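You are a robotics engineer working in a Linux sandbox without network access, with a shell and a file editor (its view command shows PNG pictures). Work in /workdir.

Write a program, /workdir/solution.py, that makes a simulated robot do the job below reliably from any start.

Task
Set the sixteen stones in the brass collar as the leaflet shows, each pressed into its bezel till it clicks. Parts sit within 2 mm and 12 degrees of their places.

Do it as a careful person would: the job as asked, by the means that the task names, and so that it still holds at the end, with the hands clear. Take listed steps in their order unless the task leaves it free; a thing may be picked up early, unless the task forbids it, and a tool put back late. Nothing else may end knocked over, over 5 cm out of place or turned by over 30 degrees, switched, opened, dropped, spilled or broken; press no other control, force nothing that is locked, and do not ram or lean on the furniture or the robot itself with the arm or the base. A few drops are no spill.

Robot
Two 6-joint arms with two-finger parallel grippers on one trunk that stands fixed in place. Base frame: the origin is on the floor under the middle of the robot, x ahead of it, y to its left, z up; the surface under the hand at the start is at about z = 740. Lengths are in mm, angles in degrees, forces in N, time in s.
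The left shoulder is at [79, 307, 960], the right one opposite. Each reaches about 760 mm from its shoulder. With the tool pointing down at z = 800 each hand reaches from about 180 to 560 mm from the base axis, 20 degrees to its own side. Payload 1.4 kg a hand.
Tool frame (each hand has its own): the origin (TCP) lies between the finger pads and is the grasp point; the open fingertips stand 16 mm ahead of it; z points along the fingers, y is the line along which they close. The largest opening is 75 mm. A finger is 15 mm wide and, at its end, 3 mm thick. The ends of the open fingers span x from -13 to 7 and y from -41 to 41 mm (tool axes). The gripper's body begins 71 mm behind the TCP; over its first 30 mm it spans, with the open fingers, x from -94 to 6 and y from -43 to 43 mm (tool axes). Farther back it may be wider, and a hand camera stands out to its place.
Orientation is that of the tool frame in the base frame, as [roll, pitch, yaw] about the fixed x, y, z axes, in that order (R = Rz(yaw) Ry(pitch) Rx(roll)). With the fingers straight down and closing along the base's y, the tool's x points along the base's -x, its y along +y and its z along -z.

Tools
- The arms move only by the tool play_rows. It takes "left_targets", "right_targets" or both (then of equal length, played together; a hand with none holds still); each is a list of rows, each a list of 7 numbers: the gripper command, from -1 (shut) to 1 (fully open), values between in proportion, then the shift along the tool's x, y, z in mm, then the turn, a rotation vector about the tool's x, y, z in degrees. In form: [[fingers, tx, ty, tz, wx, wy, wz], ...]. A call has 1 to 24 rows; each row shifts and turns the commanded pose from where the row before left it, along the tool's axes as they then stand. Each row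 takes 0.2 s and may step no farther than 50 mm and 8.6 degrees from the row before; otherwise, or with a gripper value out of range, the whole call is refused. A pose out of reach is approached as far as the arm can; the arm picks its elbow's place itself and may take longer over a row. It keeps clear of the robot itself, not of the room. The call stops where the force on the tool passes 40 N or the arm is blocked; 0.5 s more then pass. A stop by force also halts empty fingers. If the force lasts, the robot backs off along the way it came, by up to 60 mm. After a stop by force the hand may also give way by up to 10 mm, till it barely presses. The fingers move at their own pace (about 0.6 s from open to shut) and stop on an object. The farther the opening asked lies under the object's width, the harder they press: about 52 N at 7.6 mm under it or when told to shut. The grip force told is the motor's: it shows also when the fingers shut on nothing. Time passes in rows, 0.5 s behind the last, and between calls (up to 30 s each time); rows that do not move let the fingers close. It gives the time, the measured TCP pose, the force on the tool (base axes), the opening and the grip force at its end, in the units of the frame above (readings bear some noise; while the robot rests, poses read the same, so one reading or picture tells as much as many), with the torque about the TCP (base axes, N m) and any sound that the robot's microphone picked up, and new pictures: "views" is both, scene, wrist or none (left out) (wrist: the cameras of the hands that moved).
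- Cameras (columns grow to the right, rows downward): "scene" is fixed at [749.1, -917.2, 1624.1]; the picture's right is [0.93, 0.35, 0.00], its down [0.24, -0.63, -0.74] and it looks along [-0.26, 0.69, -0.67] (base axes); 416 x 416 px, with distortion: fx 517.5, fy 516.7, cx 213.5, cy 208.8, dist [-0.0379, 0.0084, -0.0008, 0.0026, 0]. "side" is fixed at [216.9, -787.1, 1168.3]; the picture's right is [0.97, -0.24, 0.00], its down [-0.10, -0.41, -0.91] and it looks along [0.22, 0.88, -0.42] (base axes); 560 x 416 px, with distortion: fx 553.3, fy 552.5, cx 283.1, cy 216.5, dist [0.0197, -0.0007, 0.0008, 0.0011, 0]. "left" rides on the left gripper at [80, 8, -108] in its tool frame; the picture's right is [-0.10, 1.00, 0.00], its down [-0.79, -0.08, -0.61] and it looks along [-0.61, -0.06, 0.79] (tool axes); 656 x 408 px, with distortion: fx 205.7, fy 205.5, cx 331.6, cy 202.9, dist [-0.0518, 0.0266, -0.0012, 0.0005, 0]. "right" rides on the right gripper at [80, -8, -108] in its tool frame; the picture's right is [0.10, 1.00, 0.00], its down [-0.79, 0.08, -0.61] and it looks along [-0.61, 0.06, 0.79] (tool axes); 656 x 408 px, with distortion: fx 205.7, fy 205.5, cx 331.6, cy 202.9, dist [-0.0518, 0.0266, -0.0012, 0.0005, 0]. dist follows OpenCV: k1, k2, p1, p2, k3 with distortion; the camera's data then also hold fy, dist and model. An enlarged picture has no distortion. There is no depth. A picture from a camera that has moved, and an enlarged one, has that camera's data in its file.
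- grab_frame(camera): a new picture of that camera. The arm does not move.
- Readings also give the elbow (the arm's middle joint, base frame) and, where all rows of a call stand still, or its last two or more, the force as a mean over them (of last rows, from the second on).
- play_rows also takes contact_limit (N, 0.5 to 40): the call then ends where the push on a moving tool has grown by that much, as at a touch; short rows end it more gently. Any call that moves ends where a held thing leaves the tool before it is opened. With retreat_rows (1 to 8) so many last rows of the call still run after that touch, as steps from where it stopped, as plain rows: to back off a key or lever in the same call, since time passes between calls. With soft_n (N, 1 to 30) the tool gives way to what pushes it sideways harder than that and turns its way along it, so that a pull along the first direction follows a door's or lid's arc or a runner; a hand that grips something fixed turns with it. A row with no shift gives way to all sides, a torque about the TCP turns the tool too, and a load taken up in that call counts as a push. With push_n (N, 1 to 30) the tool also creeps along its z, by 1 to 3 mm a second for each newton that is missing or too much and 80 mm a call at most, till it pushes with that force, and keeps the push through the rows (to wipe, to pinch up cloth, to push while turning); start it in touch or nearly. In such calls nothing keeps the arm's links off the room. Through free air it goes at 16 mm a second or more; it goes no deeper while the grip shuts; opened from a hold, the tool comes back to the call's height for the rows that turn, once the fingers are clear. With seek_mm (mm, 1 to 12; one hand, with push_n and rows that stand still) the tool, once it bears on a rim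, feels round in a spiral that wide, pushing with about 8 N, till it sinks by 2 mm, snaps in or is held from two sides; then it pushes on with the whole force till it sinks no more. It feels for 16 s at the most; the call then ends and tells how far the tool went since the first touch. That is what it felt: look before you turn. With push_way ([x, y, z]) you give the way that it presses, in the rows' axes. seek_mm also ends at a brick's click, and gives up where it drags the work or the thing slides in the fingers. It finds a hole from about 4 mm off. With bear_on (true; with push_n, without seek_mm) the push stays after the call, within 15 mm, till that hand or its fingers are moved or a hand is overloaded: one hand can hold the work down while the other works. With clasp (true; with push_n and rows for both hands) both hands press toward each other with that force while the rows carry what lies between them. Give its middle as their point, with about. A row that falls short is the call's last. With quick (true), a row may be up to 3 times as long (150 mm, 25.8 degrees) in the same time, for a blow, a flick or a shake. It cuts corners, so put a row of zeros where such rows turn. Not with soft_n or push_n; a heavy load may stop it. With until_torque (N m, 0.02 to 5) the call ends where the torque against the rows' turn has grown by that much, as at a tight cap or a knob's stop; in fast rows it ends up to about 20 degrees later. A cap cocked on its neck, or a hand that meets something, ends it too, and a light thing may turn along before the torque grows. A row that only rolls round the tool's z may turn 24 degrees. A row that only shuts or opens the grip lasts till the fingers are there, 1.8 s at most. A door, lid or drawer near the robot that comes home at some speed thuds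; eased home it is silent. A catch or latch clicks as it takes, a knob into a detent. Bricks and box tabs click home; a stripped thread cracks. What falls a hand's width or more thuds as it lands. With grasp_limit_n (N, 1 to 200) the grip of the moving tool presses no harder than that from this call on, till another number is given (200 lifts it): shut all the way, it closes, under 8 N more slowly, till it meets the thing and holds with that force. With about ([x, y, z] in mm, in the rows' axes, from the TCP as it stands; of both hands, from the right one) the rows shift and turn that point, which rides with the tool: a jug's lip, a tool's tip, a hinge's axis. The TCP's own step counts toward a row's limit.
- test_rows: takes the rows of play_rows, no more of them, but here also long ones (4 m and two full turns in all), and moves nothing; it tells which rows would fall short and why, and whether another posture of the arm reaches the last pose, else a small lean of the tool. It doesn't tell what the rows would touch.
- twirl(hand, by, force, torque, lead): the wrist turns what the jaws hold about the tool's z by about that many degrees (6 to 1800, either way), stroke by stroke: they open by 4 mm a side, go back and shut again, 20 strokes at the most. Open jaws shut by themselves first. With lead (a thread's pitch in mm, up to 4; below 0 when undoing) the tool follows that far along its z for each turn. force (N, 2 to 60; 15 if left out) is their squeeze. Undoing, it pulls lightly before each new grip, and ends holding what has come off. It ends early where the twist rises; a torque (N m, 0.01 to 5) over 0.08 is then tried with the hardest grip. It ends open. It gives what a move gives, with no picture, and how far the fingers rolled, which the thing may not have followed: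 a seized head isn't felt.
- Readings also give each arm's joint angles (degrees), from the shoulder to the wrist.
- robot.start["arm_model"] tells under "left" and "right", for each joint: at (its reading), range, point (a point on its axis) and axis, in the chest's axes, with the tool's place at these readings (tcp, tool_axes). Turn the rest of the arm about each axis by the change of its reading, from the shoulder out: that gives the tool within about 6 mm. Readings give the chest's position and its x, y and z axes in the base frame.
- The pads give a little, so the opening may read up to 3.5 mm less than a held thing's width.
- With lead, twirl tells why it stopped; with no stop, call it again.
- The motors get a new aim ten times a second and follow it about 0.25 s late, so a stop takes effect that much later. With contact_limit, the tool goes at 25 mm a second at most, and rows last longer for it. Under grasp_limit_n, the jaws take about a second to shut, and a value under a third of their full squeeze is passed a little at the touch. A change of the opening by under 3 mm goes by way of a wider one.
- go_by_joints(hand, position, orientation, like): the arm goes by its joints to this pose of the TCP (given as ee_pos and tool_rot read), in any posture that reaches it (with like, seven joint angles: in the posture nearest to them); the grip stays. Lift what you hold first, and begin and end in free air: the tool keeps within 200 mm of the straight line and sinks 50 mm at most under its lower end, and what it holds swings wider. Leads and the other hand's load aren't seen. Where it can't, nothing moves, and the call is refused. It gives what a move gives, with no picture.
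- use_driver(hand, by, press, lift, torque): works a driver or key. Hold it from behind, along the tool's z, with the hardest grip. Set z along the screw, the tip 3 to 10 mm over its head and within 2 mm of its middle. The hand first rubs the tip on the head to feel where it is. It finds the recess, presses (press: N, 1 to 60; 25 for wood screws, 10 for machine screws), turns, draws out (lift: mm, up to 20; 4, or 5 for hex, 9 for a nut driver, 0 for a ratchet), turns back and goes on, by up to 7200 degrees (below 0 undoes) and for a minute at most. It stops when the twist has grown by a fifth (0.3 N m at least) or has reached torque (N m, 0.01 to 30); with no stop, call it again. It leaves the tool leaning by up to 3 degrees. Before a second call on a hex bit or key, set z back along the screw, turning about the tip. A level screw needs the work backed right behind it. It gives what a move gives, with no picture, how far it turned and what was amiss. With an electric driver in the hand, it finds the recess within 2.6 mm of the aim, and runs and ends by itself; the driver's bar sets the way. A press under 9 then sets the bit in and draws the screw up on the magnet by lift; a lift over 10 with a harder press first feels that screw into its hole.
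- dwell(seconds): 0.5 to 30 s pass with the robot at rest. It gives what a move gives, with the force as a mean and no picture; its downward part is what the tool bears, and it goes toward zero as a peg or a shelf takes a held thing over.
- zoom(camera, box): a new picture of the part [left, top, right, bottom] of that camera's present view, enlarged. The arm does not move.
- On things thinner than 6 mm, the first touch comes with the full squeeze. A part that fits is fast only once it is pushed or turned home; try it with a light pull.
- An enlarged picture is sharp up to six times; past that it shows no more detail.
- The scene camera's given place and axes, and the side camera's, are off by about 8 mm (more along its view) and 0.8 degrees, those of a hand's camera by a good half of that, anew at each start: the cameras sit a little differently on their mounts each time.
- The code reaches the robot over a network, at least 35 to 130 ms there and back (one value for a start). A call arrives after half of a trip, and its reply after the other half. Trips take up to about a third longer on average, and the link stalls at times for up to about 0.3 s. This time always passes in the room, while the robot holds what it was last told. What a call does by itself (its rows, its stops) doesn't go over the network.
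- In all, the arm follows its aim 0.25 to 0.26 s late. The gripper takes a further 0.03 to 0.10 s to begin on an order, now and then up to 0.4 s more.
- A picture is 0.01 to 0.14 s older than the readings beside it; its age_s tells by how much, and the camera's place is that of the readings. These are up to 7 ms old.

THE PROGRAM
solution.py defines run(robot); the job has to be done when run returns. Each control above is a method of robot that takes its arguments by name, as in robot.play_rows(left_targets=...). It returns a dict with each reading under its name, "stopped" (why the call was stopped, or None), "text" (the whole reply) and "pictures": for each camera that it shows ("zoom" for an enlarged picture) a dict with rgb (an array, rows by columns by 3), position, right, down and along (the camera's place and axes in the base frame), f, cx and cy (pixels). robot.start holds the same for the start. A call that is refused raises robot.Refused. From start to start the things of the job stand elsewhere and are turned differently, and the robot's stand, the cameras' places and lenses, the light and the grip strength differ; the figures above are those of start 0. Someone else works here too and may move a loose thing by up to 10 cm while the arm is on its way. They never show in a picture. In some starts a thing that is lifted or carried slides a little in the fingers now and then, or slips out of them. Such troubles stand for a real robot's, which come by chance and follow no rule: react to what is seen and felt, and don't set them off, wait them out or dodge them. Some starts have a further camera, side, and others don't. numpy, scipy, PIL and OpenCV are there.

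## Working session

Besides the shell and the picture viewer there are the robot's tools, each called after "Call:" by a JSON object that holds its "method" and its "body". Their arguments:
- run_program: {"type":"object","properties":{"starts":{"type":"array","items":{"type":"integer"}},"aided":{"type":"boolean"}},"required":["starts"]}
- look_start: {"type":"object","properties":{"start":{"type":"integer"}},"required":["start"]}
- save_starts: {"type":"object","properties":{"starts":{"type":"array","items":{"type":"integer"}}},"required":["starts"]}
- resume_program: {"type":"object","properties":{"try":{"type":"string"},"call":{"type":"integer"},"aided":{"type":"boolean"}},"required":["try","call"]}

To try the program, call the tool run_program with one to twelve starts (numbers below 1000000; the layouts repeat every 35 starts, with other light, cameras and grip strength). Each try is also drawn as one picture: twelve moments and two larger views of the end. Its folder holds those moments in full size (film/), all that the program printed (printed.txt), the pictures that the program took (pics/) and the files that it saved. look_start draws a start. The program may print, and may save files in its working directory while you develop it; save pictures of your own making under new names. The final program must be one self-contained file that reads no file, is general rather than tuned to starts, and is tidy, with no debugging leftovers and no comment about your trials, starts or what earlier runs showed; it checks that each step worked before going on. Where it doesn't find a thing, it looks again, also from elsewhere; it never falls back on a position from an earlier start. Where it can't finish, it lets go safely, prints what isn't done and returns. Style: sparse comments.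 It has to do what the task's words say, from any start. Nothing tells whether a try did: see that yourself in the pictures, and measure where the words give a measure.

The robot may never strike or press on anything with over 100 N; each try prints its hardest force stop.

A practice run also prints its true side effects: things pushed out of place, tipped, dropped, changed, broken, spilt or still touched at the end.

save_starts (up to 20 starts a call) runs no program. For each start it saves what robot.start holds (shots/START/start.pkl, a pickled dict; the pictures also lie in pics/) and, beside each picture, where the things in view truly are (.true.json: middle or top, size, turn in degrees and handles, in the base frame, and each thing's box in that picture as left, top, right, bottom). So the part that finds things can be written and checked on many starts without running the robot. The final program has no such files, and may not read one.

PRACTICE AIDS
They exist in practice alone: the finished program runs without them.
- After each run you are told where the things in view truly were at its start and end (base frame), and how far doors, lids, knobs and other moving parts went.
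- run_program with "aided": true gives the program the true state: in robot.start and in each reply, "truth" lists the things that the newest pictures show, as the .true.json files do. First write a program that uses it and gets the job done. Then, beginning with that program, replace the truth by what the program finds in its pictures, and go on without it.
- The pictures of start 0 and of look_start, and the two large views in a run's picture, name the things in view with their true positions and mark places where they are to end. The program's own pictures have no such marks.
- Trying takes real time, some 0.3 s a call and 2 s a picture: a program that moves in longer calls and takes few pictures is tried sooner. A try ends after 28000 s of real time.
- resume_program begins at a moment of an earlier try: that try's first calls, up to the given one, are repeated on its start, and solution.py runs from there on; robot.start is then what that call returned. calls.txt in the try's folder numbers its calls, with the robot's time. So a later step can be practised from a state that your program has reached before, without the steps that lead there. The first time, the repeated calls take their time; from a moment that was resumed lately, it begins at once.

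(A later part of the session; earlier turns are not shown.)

Call:
{"method": "run_program", "body": {"starts": [35,37,38,40,41,42,45,47,49,51,52,53], "aided": true}}

```text
start 35: the program ran to its end; ended at 1604 s after 1072 calls; force stops 0; side effects: none; picture: runs/041_start35/film.png
truly, at the start (base frame, mm): small round red stone middle [421.0, 13.0, 758.0], turned 63.0 degrees; square blue stone middle [355.0, -68.0, 746.0], turned 75.0 degrees; small round white stone middle [605.0, 203.0, 758.0], turned -115.0 degrees; large round red stone middle [349.0, 38.0, 746.0], turned -17.0 degrees; small round white stone middle [587.0, 310.0, 746.0], turned -14.0 degrees; square blue stone middle [427.0, -249.0, 758.0], turned -64.0 degrees; small round red stone middle [427.0, 63.0, 758.0], turned 106.0 degrees; small round teal stone middle [445.0, 162.0, 758.0], turned -143.0 degrees; oval orange stone middle [374.0, 309.0, 746.0], turned -115.0 degrees; large round teal stone middle [368.0, -202.0, 746.0], turned 43.0 degrees; oval blue stone middle [641.0, -264.0, 758.0], turned 10.0 degrees; teardrop teal stone middle [492.0, 286.0, 758.0], turned -89.0 degrees; oval blue stone middle [466.0, -343.0, 746.0], turned -30.0 degrees; large round teal stone middle [540.0, 307.0, 746.0], turned -95.0 degrees; oval orange stone middle [600.0, -200.0, 758.0], turned 159.0 degrees; small round teal stone middle [523.0, -342.0, 746.0], turned -74.0 degrees
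truly, at the end (base frame, mm): small round red stone middle [569.0, -70.0, 760.0], turned 82.0 degrees; square blue stone middle [537.0, 65.0, 760.0], turned 94.0 degrees; small round white stone middle [516.0, -29.0, 760.0], turned -106.0 degrees; large round red stone middle [508.0, 5.0, 760.0], turned -61.0 degrees; small round white stone middle [516.0, 38.0, 760.0], turned 68.0 degrees; square blue stone middle [538.0, -56.0, 760.0], turned -92.0 degrees; small round red stone middle [568.0, 80.0, 760.0], turned 76.0 degrees; small round teal stone middle [550.0, 110.0, 760.0], turned -171.0 degrees; oval orange stone middle [519.0, 94.0, 760.0], turned -90.0 degrees; large round teal stone middle [496.0, -61.0, 760.0], turned 103.0 degrees; oval blue stone middle [480.0, -30.0, 760.0], turned 95.0 degrees; teardrop teal stone middle [470.0, 4.0, 760.0], turned -89.0 degrees; oval blue stone middle [479.0, 39.0, 760.0], turned -87.0 degrees; large round teal stone middle [495.0, 70.0, 760.0], turned 179.0 degrees; oval orange stone middle [520.0, -85.0, 760.0], turned 86.0 degrees; small round teal stone middle [551.0, -101.0, 760.0], turned -25.0 degrees
Trying again with the teardrop teal stone: it lies otherwise.
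Trying again with the large teal stone: it has not clicked.

start 37: the program ran to its end; ended at 1607 s after 1088 calls; force stops 0; side effects: none; picture: runs/041_start37/film.png
truly, at the start (base frame, mm): small round red stone middle [374.0, -67.0, 746.0], turned 148.0 degrees; square blue stone middle [468.0, -174.0, 758.0], turned 125.0 degrees; small round white stone middle [433.0, 325.0, 746.0], turned -13.0 degrees; large round red stone middle [487.0, -248.0, 758.0], turned 177.0 degrees; small round white stone middle [600.0, 185.0, 758.0], turned -11.0 degrees; square blue stone middle [336.0, -157.0, 746.0], turned -58.0 degrees; small round red stone middle [298.0, -37.0, 746.0], turned 102.0 degrees; small round teal stone middle [290.0, 239.0, 746.0], turned 154.0 degrees; oval orange stone middle [378.0, 24.0, 746.0], turned -26.0 degrees; large round teal stone middle [439.0, -268.0, 758.0], turned 82.0 degrees; oval blue stone middle [529.0, -185.0, 758.0], turned 108.0 degrees; teardrop teal stone middle [451.0, 268.0, 758.0], turned -18.0 degrees; oval blue stone middle [424.0, -139.0, 758.0], turned -137.0 degrees; large round teal stone middle [634.0, 275.0, 758.0], turned 8.0 degrees; oval orange stone middle [315.0, 35.0, 746.0], turned 57.0 degrees; small round teal stone middle [311.0, -100.0, 746.0], turned -122.0 degrees
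truly, at the end (base frame, mm): small round red stone middle [569.0, 80.0, 760.0], turned 129.0 degrees; square blue stone middle [537.0, -56.0, 760.0], turned 179.0 degrees; small round white stone middle [516.0, 38.0, 760.0], turned -51.0 degrees; large round red stone middle [508.0, 4.0, 760.0], turned -177.0 degrees; small round white stone middle [515.0, -29.0, 760.0], turned -27.0 degrees; square blue stone middle [537.0, 65.0, 760.0], turned 5.0 degrees; small round red stone middle [569.0, -71.0, 760.0], turned 94.0 degrees; small round teal stone middle [550.0, -101.0, 760.0], turned 141.0 degrees; oval orange stone middle [520.0, 94.0, 760.0], turned 85.0 degrees; large round teal stone middle [495.0, -61.0, 760.0], turned 122.0 degrees; oval blue stone middle [479.0, 39.0, 760.0], turned 87.0 degrees; teardrop teal stone middle [470.0, 5.0, 760.0], turned -92.0 degrees; oval blue stone middle [479.0, -30.0, 760.0], turned -91.0 degrees; large round teal stone middle [495.0, 70.0, 760.0], turned -20.0 degrees; oval orange stone middle [519.0, -85.0, 760.0], turned -90.0 degrees; small round teal stone middle [551.0, 110.0, 760.0], turned -99.0 degrees
Trying again with the small white stone: it has not clicked.
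Trying again with the small white stone: the collar comes along.
Trying again with the small teal stone: it has not clicked.

start 38: the program ran to its end; ended at 1728 s after 1149 calls; force stops 0; side effects: none; picture: runs/041_start38/film.png
truly, at the start (base frame, mm): small round red stone middle [612.0, 330.0, 758.0], turned -123.0 degrees; square blue stone middle [587.0, -311.0, 746.0], turned 71.0 degrees; small round white stone middle [313.0, 159.0, 746.0], turned 74.0 degrees; large round red stone middle [403.0, -226.0, 746.0], turned 142.0 degrees; small round white stone middle [427.0, 163.0, 758.0], turned 31.0 degrees; square blue stone middle [340.0, -89.0, 746.0], turned 103.0 degrees; small round red stone middle [544.0, 352.0, 747.0], turned 0.0 degrees; small round teal stone middle [401.0, 242.0, 746.0], turned 55.0 degrees; oval orange stone middle [322.0, 266.0, 746.0], turned 180.0 degrees; large round teal stone middle [367.0, 72.0, 746.0], turned 24.0 degrees; oval blue stone middle [409.0, -65.0, 747.0], turned 110.0 degrees; teardrop teal stone middle [560.0, 252.0, 758.0], turned -170.0 degrees; oval blue stone middle [544.0, -98.0, 758.0], turned 143.0 degrees; large round teal stone middle [474.0, 294.0, 758.0], turned 165.0 degrees; oval orange stone middle [444.0, -181.0, 758.0], turned -23.0 degrees; small round teal stone middle [644.0, -126.0, 758.0], turned 40.0 degrees
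truly, at the end (base frame, mm): small round red stone middle [569.0, 130.0, 760.0], turned 160.0 degrees; square blue stone middle [537.0, -6.0, 760.0], turned 94.0 degrees; small round white stone middle [516.0, 89.0, 760.0], turned 89.0 degrees; large round red stone middle [508.0, 55.0, 760.0], turned -159.0 degrees; small round white stone middle [515.0, 21.0, 760.0], turned -58.0 degrees; square blue stone middle [537.0, 116.0, 760.0], turned 87.0 degrees; small round red stone middle [568.0, -20.0, 760.0], turned -74.0 degrees; small round teal stone middle [551.0, 160.0, 760.0], turned 13.0 degrees; oval orange stone middle [520.0, 145.0, 760.0], turned 89.0 degrees; large round teal stone middle [495.0, 120.0, 760.0], turned 24.0 degrees; oval blue stone middle [479.0, 21.0, 760.0], turned -90.0 degrees; teardrop teal stone middle [470.0, 55.0, 760.0], turned -91.0 degrees; oval blue stone middle [479.0, 89.0, 760.0], turned 90.0 degrees; large round teal stone middle [495.0, -10.0, 760.0], turned 180.0 degrees; oval orange stone middle [519.0, -35.0, 760.0], turned -90.0 degrees; small round teal stone middle [550.0, -51.0, 760.0], turned 73.0 degrees
Trying again with the large red stone: it lies otherwise.
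Trying again with the small white stone: it has not clicked.
Trying again with the small white stone: it is not between the fingers.

start 40: the program ran to its end; ended at 2074 s after 1263 calls; force stops 0; side effects: none; picture: runs/041_start40/film.png
truly, at the start (base frame, mm): small round red stone middle [628.0, 156.0, 758.0], turned 94.0 degrees; square blue stone middle [595.0, -388.0, 746.0], turned 120.0 degrees; small round white stone middle [512.0, 261.0, 746.0], turned -99.0 degrees; large round red stone middle [489.0, -391.0, 746.0], turned -57.0 degrees; small round white stone middle [309.0, 156.0, 746.0], turned -141.0 degrees; square blue stone middle [616.0, -311.0, 758.0], turned 120.0 degrees; small round red stone middle [487.0, 204.0, 758.0], turned 63.0 degrees; small round teal stone middle [405.0, 153.0, 746.0], turned 124.0 degrees; oval orange stone middle [591.0, 120.0, 758.0], turned 28.0 degrees; large round teal stone middle [354.0, -208.0, 746.0], turned -141.0 degrees; oval blue stone middle [648.0, -283.0, 758.0], turned 11.0 degrees; teardrop teal stone middle [607.0, 231.0, 758.0], turned -81.0 degrees; oval blue stone middle [333.0, -361.0, 746.0], turned 154.0 degrees; large round teal stone middle [440.0, 242.0, 758.0], turned -64.0 degrees; oval orange stone middle [471.0, -330.0, 758.0], turned 152.0 degrees; small round teal stone middle [563.0, -322.0, 758.0], turned -100.0 degrees
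truly, at the end (base frame, mm): small round red stone middle [570.0, -120.0, 760.0], turned -165.0 degrees; square blue stone middle [536.0, 15.0, 760.0], turned -176.0 degrees; small round white stone middle [516.0, -80.0, 760.0], turned -24.0 degrees; large round red stone middle [508.0, -46.0, 760.0], turned -58.0 degrees; small round white stone middle [515.0, -12.0, 760.0], turned -104.0 degrees; square blue stone middle [539.0, -106.0, 760.0], turned -179.0 degrees; small round red stone middle [567.0, 31.0, 760.0], turned 26.0 degrees; small round teal stone middle [553.0, -151.0, 760.0], turned -153.0 degrees; oval orange stone middle [518.0, 44.0, 760.0], turned 96.0 degrees; large round teal stone middle [494.0, 19.0, 760.0], turned -168.0 degrees; oval blue stone middle [480.0, -81.0, 760.0], turned 91.0 degrees; teardrop teal stone middle [470.0, -47.0, 760.0], turned -91.0 degrees; oval blue stone middle [479.0, -12.0, 760.0], turned 91.0 degrees; large round teal stone middle [496.0, -111.0, 760.0], turned -158.0 degrees; oval orange stone middle [521.0, -135.0, 760.0], turned 91.0 degrees; small round teal stone middle [548.0, 60.0, 760.0], turned -69.0 degrees
Trying again with the small red stone: it has not clicked.
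Trying again with the small teal stone: it has not clicked.

start 41: the program ran to its end; ended at 1858 s after 1133 calls; force stops 0; side effects: none; picture: runs/041_start41/film.png
truly, at the start (base frame, mm): small round red stone middle [350.0, 200.0, 746.0], turned 96.0 degrees; square blue stone middle [407.0, -9.0, 746.0], turned -171.0 degrees; small round white stone middle [478.0, 344.0, 758.0], turned -14.0 degrees; large round red stone middle [646.0, -199.0, 758.0], turned 20.0 degrees; small round white stone middle [362.0, 90.0, 746.0], turned 89.0 degrees; square blue stone middle [534.0, -249.0, 746.0], turned 118.0 degrees; small round red stone middle [378.0, -105.0, 746.0], turned -77.0 degrees; small round teal stone middle [630.0, 358.0, 746.0], turned 30.0 degrees; oval orange stone middle [566.0, 332.0, 758.0], turned 144.0 degrees; large round teal stone middle [441.0, -232.0, 758.0], turned -41.0 degrees; oval blue stone middle [385.0, -159.0, 746.0], turned -14.0 degrees; teardrop teal stone middle [440.0, 344.0, 758.0], turned -21.0 degrees; oval blue stone middle [483.0, -306.0, 746.0], turned 26.0 degrees; large round teal stone middle [633.0, 249.0, 758.0], turned 40.0 degrees; oval orange stone middle [631.0, -145.0, 758.0], turned 29.0 degrees; small round teal stone middle [495.0, -177.0, 758.0], turned -95.0 degrees
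truly, at the end (base frame, mm): small round red stone middle [569.0, -20.0, 760.0], turned 81.0 degrees; square blue stone middle [538.0, 116.0, 760.0], turned 178.0 degrees; small round white stone middle [516.0, 89.0, 760.0], turned -44.0 degrees; large round red stone middle [508.0, 55.0, 760.0], turned -19.0 degrees; small round white stone middle [516.0, 21.0, 760.0], turned 107.0 degrees; square blue stone middle [538.0, -6.0, 760.0], turned 91.0 degrees; small round red stone middle [569.0, 130.0, 760.0], turned -78.0 degrees; small round teal stone middle [551.0, 161.0, 760.0], turned -177.0 degrees; oval orange stone middle [520.0, 145.0, 760.0], turned 89.0 degrees; large round teal stone middle [496.0, -10.0, 760.0], turned -20.0 degrees; oval blue stone middle [480.0, 89.0, 760.0], turned 89.0 degrees; teardrop teal stone middle [470.0, 55.0, 760.0], turned -92.0 degrees; oval blue stone middle [480.0, 21.0, 760.0], turned 90.0 degrees; large round teal stone middle [495.0, 120.0, 760.0], turned 11.0 degrees; oval orange stone middle [520.0, -35.0, 760.0], turned 90.0 degrees; small round teal stone middle [551.0, -50.0, 760.0], turned -58.0 degrees
Trying again with the small white stone: it has not clicked.
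Trying again with the small white stone: the fingers do not get round it.
Trying again with the oval orange stone: it lies otherwise.

start 42: the program ran to its end; ended at 1587 s after 972 calls; force stops 0; side effects: none; picture: runs/041_start42/film.png
truly, at the start (base frame, mm): small round red stone middle [653.0, 230.0, 758.0], turned -90.0 degrees; square blue stone middle [401.0, -21.0, 746.0], turned -43.0 degrees; small round white stone middle [411.0, 405.0, 746.0], turned -85.0 degrees; large round red stone middle [578.0, -104.0, 758.0], turned 25.0 degrees; small round white stone middle [401.0, 147.0, 746.0], turned 136.0 degrees; square blue stone middle [538.0, -96.0, 758.0], turned -141.0 degrees; small round red stone middle [565.0, 267.0, 758.0], turned 108.0 degrees; small round teal stone middle [589.0, 384.0, 746.0], turned 161.0 degrees; oval orange stone middle [649.0, 267.0, 758.0], turned -125.0 degrees; large round teal stone middle [488.0, -247.0, 746.0], turned -29.0 degrees; oval blue stone middle [426.0, -234.0, 758.0], turned 116.0 degrees; teardrop teal stone middle [611.0, 345.0, 758.0], turned 68.0 degrees; oval blue stone middle [488.0, -112.0, 758.0], turned -54.0 degrees; large round teal stone middle [471.0, 289.0, 758.0], turned -164.0 degrees; oval orange stone middle [602.0, 226.0, 758.0], turned 144.0 degrees; small round teal stone middle [428.0, 51.0, 758.0], turned 100.0 degrees
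truly, at the end (base frame, mm): small round red stone middle [569.0, -20.0, 760.0], turned -140.0 degrees; square blue stone middle [538.0, 116.0, 760.0], turned -91.0 degrees; small round white stone middle [516.0, 89.0, 760.0], turned -144.0 degrees; large round red stone middle [508.0, 55.0, 760.0], turned -1.0 degrees; small round white stone middle [516.0, 21.0, 760.0], turned 161.0 degrees; square blue stone middle [538.0, -6.0, 760.0], turned -91.0 degrees; small round red stone middle [569.0, 130.0, 760.0], turned 23.0 degrees; small round teal stone middle [551.0, 161.0, 760.0], turned 96.0 degrees; oval orange stone middle [520.0, -35.0, 760.0], turned -90.0 degrees; large round teal stone middle [495.0, -10.0, 760.0], turned 90.0 degrees; oval blue stone middle [480.0, 21.0, 760.0], turned 90.0 degrees; teardrop teal stone middle [470.0, 55.0, 760.0], turned -89.0 degrees; oval blue stone middle [480.0, 89.0, 760.0], turned -95.0 degrees; large round teal stone middle [496.0, 120.0, 760.0], turned 134.0 degrees; oval orange stone middle [520.0, 145.0, 760.0], turned 91.0 degrees; small round teal stone middle [551.0, -51.0, 760.0], turned 92.0 degrees
Trying again with the small red stone: it lies otherwise.

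start 45: the program ran to its end; ended at 2253 s after 1326 calls; force stops 0; side effects: none; picture: runs/041_start45/film.png
truly, at the start (base frame, mm): small round red stone middle [401.0, 183.0, 746.0], turned 47.0 degrees; square blue stone middle [423.0, 107.0, 758.0], turned 62.0 degrees; small round white stone middle [313.0, 189.0, 746.0], turned -120.0 degrees; large round red stone middle [396.0, -229.0, 746.0], turned -159.0 degrees; small round white stone middle [618.0, 314.0, 758.0], turned 97.0 degrees; square blue stone middle [432.0, -100.0, 758.0], turned -31.0 degrees; small round red stone middle [561.0, 324.0, 758.0], turned -25.0 degrees; small round teal stone middle [616.0, 272.0, 758.0], turned 57.0 degrees; oval orange stone middle [556.0, 289.0, 758.0], turned -64.0 degrees; large round teal stone middle [325.0, 33.0, 746.0], turned 56.0 degrees; oval blue stone middle [571.0, -176.0, 758.0], turned 161.0 degrees; teardrop teal stone middle [463.0, 245.0, 758.0], turned 97.0 degrees; oval blue stone middle [353.0, -147.0, 746.0], turned -80.0 degrees; large round teal stone middle [376.0, -24.0, 746.0], turned -130.0 degrees; oval orange stone middle [591.0, -224.0, 758.0], turned 71.0 degrees; small round teal stone middle [630.0, -95.0, 758.0], turned 144.0 degrees
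truly, at the end (base frame, mm): small round red stone middle [569.0, 131.0, 760.0], turned -14.0 degrees; square blue stone middle [537.0, -5.0, 760.0], turned 90.0 degrees; small round white stone middle [515.0, 89.0, 760.0], turned -104.0 degrees; large round red stone middle [508.0, 55.0, 760.0], turned -173.0 degrees; small round white stone middle [515.0, 21.0, 760.0], turned 157.0 degrees; square blue stone middle [537.0, 116.0, 760.0], turned -1.0 degrees; small round red stone middle [569.0, -20.0, 760.0], turned -26.0 degrees; small round teal stone middle [550.0, 161.0, 760.0], turned 20.0 degrees; oval orange stone middle [519.0, 145.0, 760.0], turned -88.0 degrees; large round teal stone middle [495.0, 120.0, 760.0], turned 71.0 degrees; oval blue stone middle [479.0, 21.0, 760.0], turned 92.0 degrees; teardrop teal stone middle [470.0, 55.0, 760.0], turned -92.0 degrees; oval blue stone middle [479.0, 90.0, 760.0], turned 87.0 degrees; large round teal stone middle [495.0, -10.0, 760.0], turned -133.0 degrees; oval orange stone middle [519.0, -35.0, 760.0], turned 91.0 degrees; small round teal stone middle [550.0, -50.0, 760.0], turned 176.0 degrees
Trying again with the small white stone: it has not clicked.
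Trying again with the square blue stone: it has not clicked.
Trying again with the square blue stone: the fingers do not get round it.
Trying again with the small red stone: it has not clicked.
Trying again with the small red stone: it is not between the fingers.

start 47: the program ran to its end; ended at 2022 s after 1280 calls; force stops 0; side effects: none; picture: runs/041_start47/film.png
truly, at the start (base frame, mm): small round red stone middle [315.0, 224.0, 746.0], turned 136.0 degrees; square blue stone middle [383.0, -35.0, 746.0], turned 170.0 degrees; small round white stone middle [323.0, 158.0, 746.0], turned -51.0 degrees; large round red stone middle [635.0, -114.0, 758.0], turned -15.0 degrees; small round white stone middle [618.0, 265.0, 758.0], turned -24.0 degrees; square blue stone middle [495.0, -179.0, 758.0], turned -108.0 degrees; small round red stone middle [409.0, 127.0, 746.0], turned 28.0 degrees; small round teal stone middle [467.0, 198.0, 758.0], turned 107.0 degrees; oval orange stone middle [471.0, 344.0, 758.0], turned 117.0 degrees; large round teal stone middle [558.0, -224.0, 758.0], turned 28.0 degrees; oval blue stone middle [453.0, -297.0, 746.0], turned 177.0 degrees; teardrop teal stone middle [585.0, 333.0, 758.0], turned -132.0 degrees; oval blue stone middle [310.0, -107.0, 746.0], turned 152.0 degrees; large round teal stone middle [333.0, 22.0, 746.0], turned -83.0 degrees; oval orange stone middle [371.0, 88.0, 746.0], turned 104.0 degrees; small round teal stone middle [424.0, 80.0, 758.0], turned 127.0 degrees
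truly, at the end (base frame, mm): small round red stone middle [571.0, 130.0, 760.0], turned 122.0 degrees; square blue stone middle [537.0, -6.0, 760.0], turned 88.0 degrees; small round white stone middle [517.0, 89.0, 760.0], turned -41.0 degrees; large round red stone middle [509.0, 55.0, 760.0], turned 60.0 degrees; small round white stone middle [516.0, 21.0, 760.0], turned -20.0 degrees; square blue stone middle [539.0, 116.0, 760.0], turned -91.0 degrees; small round red stone middle [569.0, -21.0, 760.0], turned 79.0 degrees; small round teal stone middle [553.0, 160.0, 760.0], turned 78.0 degrees; oval orange stone middle [519.0, -35.0, 760.0], turned 89.0 degrees; large round teal stone middle [495.0, -10.0, 760.0], turned 37.0 degrees; oval blue stone middle [480.0, 21.0, 760.0], turned -90.0 degrees; teardrop teal stone middle [471.0, 56.0, 760.0], turned -91.0 degrees; oval blue stone middle [481.0, 90.0, 760.0], turned -95.0 degrees; large round teal stone middle [497.0, 121.0, 760.0], turned -84.0 degrees; oval orange stone middle [522.0, 145.0, 760.0], turned 87.0 degrees; small round teal stone middle [550.0, -51.0, 760.0], turned 114.0 degrees
Trying again with the teardrop teal stone: it has not clicked.
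Trying again with the square blue stone: it has not clicked.
Trying again with the square blue stone: it has not clicked.
Trying again with the square blue stone: it is not between the fingers.

start 49: the program ran to its end; ended at 2240 s after 1435 calls; force stops 3, the hardest at 40 N; side effects: none; picture: runs/041_start49/film.png
truly, at the start (base frame, mm): small round red stone middle [427.0, 39.0, 758.0], turned 153.0 degrees; square blue stone middle [584.0, -309.0, 746.0], turned 45.0 degrees; small round white stone middle [472.0, 363.0, 746.0], turned 124.0 degrees; large round red stone middle [575.0, -113.0, 758.0], turned -151.0 degrees; small round white stone middle [400.0, -15.0, 746.0], turned -139.0 degrees; square blue stone middle [422.0, -172.0, 758.0], turned 115.0 degrees; small round red stone middle [564.0, 309.0, 758.0], turned -33.0 degrees; small round teal stone middle [644.0, 387.0, 746.0], turned 42.0 degrees; oval orange stone middle [602.0, 337.0, 758.0], turned -55.0 degrees; large round teal stone middle [624.0, -130.0, 758.0], turned 107.0 degrees; oval blue stone middle [372.0, -190.0, 746.0], turned 17.0 degrees; teardrop teal stone middle [452.0, 281.0, 758.0], turned 112.0 degrees; oval blue stone middle [426.0, -249.0, 746.0], turned 81.0 degrees; large round teal stone middle [401.0, 153.0, 746.0], turned 88.0 degrees; oval orange stone middle [581.0, -231.0, 758.0], turned 103.0 degrees; small round teal stone middle [519.0, -268.0, 746.0], turned 108.0 degrees
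truly, at the end (base frame, mm): small round red stone middle [570.0, -20.0, 760.0], turned -10.0 degrees; square blue stone middle [539.0, -5.0, 760.0], turned 92.0 degrees; small round white stone middle [517.0, 89.0, 760.0], turned 31.0 degrees; large round red stone middle [509.0, 56.0, 760.0], turned -166.0 degrees; small round white stone middle [517.0, 22.0, 760.0], turned 67.0 degrees; square blue stone middle [538.0, 116.0, 760.0], turned 90.0 degrees; small round red stone middle [570.0, 131.0, 760.0], turned -80.0 degrees; small round teal stone middle [551.0, 161.0, 760.0], turned -8.0 degrees; oval orange stone middle [521.0, -34.0, 760.0], turned -91.0 degrees; large round teal stone middle [496.0, -10.0, 760.0], turned 135.0 degrees; oval blue stone middle [480.0, 90.0, 760.0], turned 96.0 degrees; teardrop teal stone middle [471.0, 56.0, 760.0], turned -90.0 degrees; oval blue stone middle [480.0, 21.0, 760.0], turned 92.0 degrees; large round teal stone middle [496.0, 121.0, 760.0], turned 62.0 degrees; oval orange stone middle [521.0, 145.0, 760.0], turned 90.0 degrees; small round teal stone middle [552.0, -50.0, 760.0], turned -103.0 degrees
Trying again with the oval blue stone: the fingers do not get round it.
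Trying again with the small white stone: it has not clicked.
Trying again with the small red stone: it has not clicked.
Trying again with the small teal stone: it has not clicked.

start 51: the program ran to its end; ended at 1926 s after 1255 calls; force stops 0; side effects: none; picture: runs/041_start51/film.png
truly, at the start (base frame, mm): small round red stone middle [479.0, 78.0, 758.0], turned -54.0 degrees; square blue stone middle [636.0, -303.0, 758.0], turned 9.0 degrees; small round white stone middle [660.0, 284.0, 746.0], turned -91.0 degrees; large round red stone middle [434.0, -62.0, 746.0], turned -98.0 degrees; small round white stone middle [577.0, 160.0, 758.0], turned 135.0 degrees; square blue stone middle [456.0, -349.0, 746.0], turned 45.0 degrees; small round red stone middle [471.0, 221.0, 758.0], turned -15.0 degrees; small round teal stone middle [416.0, 106.0, 746.0], turned 109.0 degrees; oval orange stone middle [511.0, 261.0, 746.0], turned -88.0 degrees; large round teal stone middle [495.0, -301.0, 758.0], turned 12.0 degrees; oval blue stone middle [431.0, -122.0, 746.0], turned -106.0 degrees; teardrop teal stone middle [569.0, 231.0, 758.0], turned -148.0 degrees; oval blue stone middle [482.0, -235.0, 758.0], turned 21.0 degrees; large round teal stone middle [436.0, 283.0, 746.0], turned -149.0 degrees; oval orange stone middle [635.0, -354.0, 746.0], turned -150.0 degrees; small round teal stone middle [480.0, 39.0, 758.0], turned 123.0 degrees
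truly, at the end (base frame, mm): small round red stone middle [619.0, -121.0, 760.0], turned -58.0 degrees; square blue stone middle [588.0, -106.0, 760.0], turned 89.0 degrees; small round white stone middle [566.0, -79.0, 760.0], turned -174.0 degrees; large round red stone middle [558.0, -45.0, 760.0], turned -132.0 degrees; small round white stone middle [566.0, -12.0, 760.0], turned 135.0 degrees; square blue stone middle [588.0, 15.0, 760.0], turned -180.0 degrees; small round red stone middle [620.0, 30.0, 760.0], turned -54.0 degrees; small round teal stone middle [601.0, 60.0, 760.0], turned 39.0 degrees; oval orange stone middle [570.0, 44.0, 760.0], turned -89.0 degrees; large round teal stone middle [545.0, -110.0, 760.0], turned 40.0 degrees; oval blue stone middle [530.0, -11.0, 760.0], turned -90.0 degrees; teardrop teal stone middle [520.0, -45.0, 760.0], turned -93.0 degrees; oval blue stone middle [530.0, -79.0, 760.0], turned -90.0 degrees; large round teal stone middle [546.0, 20.0, 760.0], turned 177.0 degrees; oval orange stone middle [570.0, -135.0, 760.0], turned -87.0 degrees; small round teal stone middle [601.0, -151.0, 760.0], turned 85.0 degrees
Trying again with the large red stone: it lies otherwise.
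Trying again with the small teal stone: it has not clicked.
Trying again with the small teal stone: the fingers do not get round it.

start 52: the program ran to its end; ended at 2564 s after 1573 calls; force stops 0; side effects: none; picture: runs/041_start52/film.png
truly, at the start (base frame, mm): small round red stone middle [500.0, 522.0, 746.0], turned -67.0 degrees; square blue stone middle [560.0, -174.0, 746.0], turned -63.0 degrees; small round white stone middle [324.0, 187.0, 746.0], turned -96.0 degrees; large round red stone middle [385.0, -77.0, 746.0], turned -13.0 degrees; small round white stone middle [599.0, 422.0, 758.0], turned -15.0 degrees; square blue stone middle [653.0, -48.0, 758.0], turned -110.0 degrees; small round red stone middle [484.0, 441.0, 758.0], turned 1.0 degrees; small round teal stone middle [423.0, 440.0, 758.0], turned -154.0 degrees; oval orange stone middle [394.0, 378.0, 746.0], turned -177.0 degrees; large round teal stone middle [371.0, 221.0, 746.0], turned 96.0 degrees; oval blue stone middle [580.0, -79.0, 758.0], turned 37.0 degrees; teardrop teal stone middle [615.0, 360.0, 758.0], turned -132.0 degrees; oval blue stone middle [429.0, -201.0, 746.0], turned 94.0 degrees; large round teal stone middle [526.0, 349.0, 758.0], turned 116.0 degrees; oval orange stone middle [501.0, -133.0, 758.0], turned -133.0 degrees; small round teal stone middle [371.0, 113.0, 746.0], turned 65.0 degrees
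truly, at the end (base frame, mm): small round red stone middle [570.0, 231.0, 760.0], turned -159.0 degrees; square blue stone middle [539.0, 95.0, 760.0], turned 86.0 degrees; small round white stone middle [516.0, 189.0, 760.0], turned -56.0 degrees; large round red stone middle [509.0, 155.0, 760.0], turned 109.0 degrees; small round white stone middle [517.0, 122.0, 760.0], turned -13.0 degrees; square blue stone middle [538.0, 216.0, 760.0], turned -93.0 degrees; small round red stone middle [570.0, 80.0, 760.0], turned 44.0 degrees; small round teal stone middle [552.0, 50.0, 760.0], turned -18.0 degrees; oval orange stone middle [520.0, 245.0, 760.0], turned -89.0 degrees; large round teal stone middle [496.0, 90.0, 760.0], turned 169.0 degrees; oval blue stone middle [480.0, 121.0, 760.0], turned 90.0 degrees; teardrop teal stone middle [471.0, 155.0, 760.0], turned -90.0 degrees; oval blue stone middle [480.0, 190.0, 760.0], turned 91.0 degrees; large round teal stone middle [496.0, 221.0, 760.0], turned 93.0 degrees; oval orange stone middle [521.0, 66.0, 760.0], turned -85.0 degrees; small round teal stone middle [551.0, 261.0, 760.0], turned 59.0 degrees
Trying again with the small red stone: it has not clicked.
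Trying again with the small red stone: it has not clicked.
Trying again with the small teal stone: it has not clicked.

start 53: the program ran to its end; ended at 1564 s after 1025 calls; force stops 0; side effects: none; picture: runs/041_start53/film.png
truly, at the start (base frame, mm): small round red stone middle [370.0, 262.0, 746.0], turned 162.0 degrees; square blue stone middle [471.0, -90.0, 758.0], turned 25.0 degrees; small round white stone middle [640.0, 193.0, 758.0], turned -104.0 degrees; large round red stone middle [549.0, -182.0, 758.0], turned 1.0 degrees; small round white stone middle [406.0, 211.0, 746.0], turned 38.0 degrees; square blue stone middle [360.0, 172.0, 746.0], turned -76.0 degrees; small round red stone middle [408.0, 305.0, 746.0], turned -177.0 degrees; small round teal stone middle [494.0, 246.0, 758.0], turned -112.0 degrees; oval orange stone middle [637.0, 314.0, 758.0], turned 49.0 degrees; large round teal stone middle [377.0, -242.0, 746.0], turned -71.0 degrees; oval blue stone middle [636.0, -193.0, 758.0], turned 100.0 degrees; teardrop teal stone middle [571.0, 301.0, 758.0], turned -23.0 degrees; oval blue stone middle [404.0, -136.0, 746.0], turned -164.0 degrees; large round teal stone middle [511.0, 207.0, 758.0], turned -109.0 degrees; oval orange stone middle [348.0, 38.0, 746.0], turned 83.0 degrees; small round teal stone middle [593.0, -281.0, 746.0], turned -118.0 degrees
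truly, at the end (base frame, mm): small round red stone middle [570.0, 130.0, 760.0], turned 111.0 degrees; square blue stone middle [537.0, -6.0, 760.0], turned 90.0 degrees; small round white stone middle [516.0, 21.0, 760.0], turned 179.0 degrees; large round red stone middle [508.0, 55.0, 760.0], turned -18.0 degrees; small round white stone middle [516.0, 89.0, 760.0], turned 22.0 degrees; square blue stone middle [538.0, 115.0, 760.0], turned -92.0 degrees; small round red stone middle [568.0, -21.0, 760.0], turned 142.0 degrees; small round teal stone middle [551.0, 160.0, 760.0], turned -135.0 degrees; oval orange stone middle [519.0, -35.0, 760.0], turned 86.0 degrees; large round teal stone middle [495.0, -10.0, 760.0], turned -42.0 degrees; oval blue stone middle [480.0, 89.0, 760.0], turned 85.0 degrees; teardrop teal stone middle [470.0, 55.0, 760.0], turned -92.0 degrees; oval blue stone middle [479.0, 21.0, 760.0], turned -90.0 degrees; large round teal stone middle [496.0, 120.0, 760.0], turned -43.0 degrees; oval orange stone middle [520.0, 145.0, 760.0], turned 90.0 degrees; small round teal stone middle [550.0, -51.0, 760.0], turned 168.0 degrees
Trying again with the small teal stone: it has not clicked.
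```

```bash
cd /workdir && ls && ls runs | tail -20 && wc -l src/*.py && cat mk.sh && cat build.py
```

```text
__pycache__
bias.py
build.py
callno.py
data
dev.py
devlib.py
ed.py
exp.py
lg.sh
mk.sh
pic.py
pics
runs
sh.py
shots
solution.py
src
st.py
start0
tmp
tools_sheet.py
038_start44
039_start44
040_start30
040_start39
040_start44
040_start65
040_start74
040_start79
041_start35
041_start37
041_start38
041_start40
041_start41
041_start42
041_start45
041_start47
041_start49
041_start51
041_start52
041_start53
  230 src/a_model.py
  175 src/b_vision.py
  277 src/bb_stones.py
  241 src/c_arm.py
  116 src/d_setup.py
  207 src/e_plan.py
  451 src/f_job.py
 1697 total
#!/bin/bash
# mk.sh fresh | arms N | job RUN K   [last bezel]
case $1 in
 fresh) I="job=Job(calibrated_arms(robot));save(job,'job_c.pkl');log('SAVE c',job.arms[1].reply['time']);job.search()"; E=${2:-16};;
 arms) I="job=Job(load_arms(robot,pickle.load(open('/workdir/data/arms$2.pkl','rb'))));job.search()"; E=${3:-16};;
 job) I="job=restore(robot,'/workdir/runs/$2/job_$3.pkl')"; E=${4:-16};;
esac
cat > solution.py <<F
import sys; sys.path.insert(0,'/workdir')
from dev import *
import dev
_seen={};_rng=np.random.default_rng(${SEED:-0})
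def _spoil(bezel):
    if bezel not in _seen: _seen[bezel]=[np.r_[unit(_rng.normal(size=2))*_rng.uniform(2.5,8),_rng.uniform(0,4)],dev._plans[0]]
    return _seen[bezel][0]*(_seen[bezel][1]==dev._plans[0])*(BEZELS.index(bezel)%${SPOIL:-99}==${SPOIL:-0}-1)
dev.SPOIL=_spoil
def run(robot):
    try:
        $I
        for i,bezel in enumerate(BEZELS[:$E]):
            if bezel in job.filled: continue
            save(job,f'job_{i}.pkl');log('SAVE',i,max(a.reply['time'] for a in job.arms))
            job.set_stone(bezel)
        for a in job.arms: park(a)
        log('DONE',a.reply['time'])
    except Exception:
        import traceback;log(traceback.format_exc())
F
import glob,re,ast,sys
text=''.join(open(f).read() for f in sorted(glob.glob('src/*.py')))
text=''.join(l for l in text.splitlines(True) if not l.rstrip().endswith('#D'))
text=re.sub(r'\n{4,}','\n\n\n',text)
tree=ast.parse(text)
import builtins
defined=set(dir(builtins));used=set();attrs=set();setattrs=set()
for n in ast.walk(tree):
    if isinstance(n,(ast.FunctionDef,ast.ClassDef)): defined.add(n.name)
    elif isinstance(n,ast.arg): defined.add(n.arg)
    elif isinstance(n,ast.alias): defined.add(n.asname or n.name)
    elif isinstance(n,ast.ExceptHandler) and n.name: defined.add(n.name)
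    elif isinstance(n,ast.Name): (used if isinstance(n.ctx,ast.Load) else defined).add(n.id)
    elif isinstance(n,ast.Attribute): (attrs if isinstance(n.ctx,ast.Load) else setattrs).add(n.attr)
print('undefined',used-defined)
print('unused',defined-used-attrs-set(dir(builtins)))
print('unused attrs',setattrs-attrs)
for f in ast.walk(tree):
    if isinstance(f,ast.FunctionDef):
        st={n.id for n in ast.walk(f) if isinstance(n,ast.Name) and isinstance(n.ctx,ast.Store)}|{a.arg for a in f.args.args}
        ld={n.id for n in ast.walk(f) if isinstance(n,ast.Name) and isinstance(n.ctx,ast.Load)}
        if st-ld-{'_','self'}: print(' in',f.name,st-ld-{'_','self'})
print('lines',text.count('\n'),'long',[i+1 for i,l in enumerate(text.split('\n')) if len(l)>120])
open(sys.argv[1] if len(sys.argv)>1 else 'solution.py','w').write(text)
```

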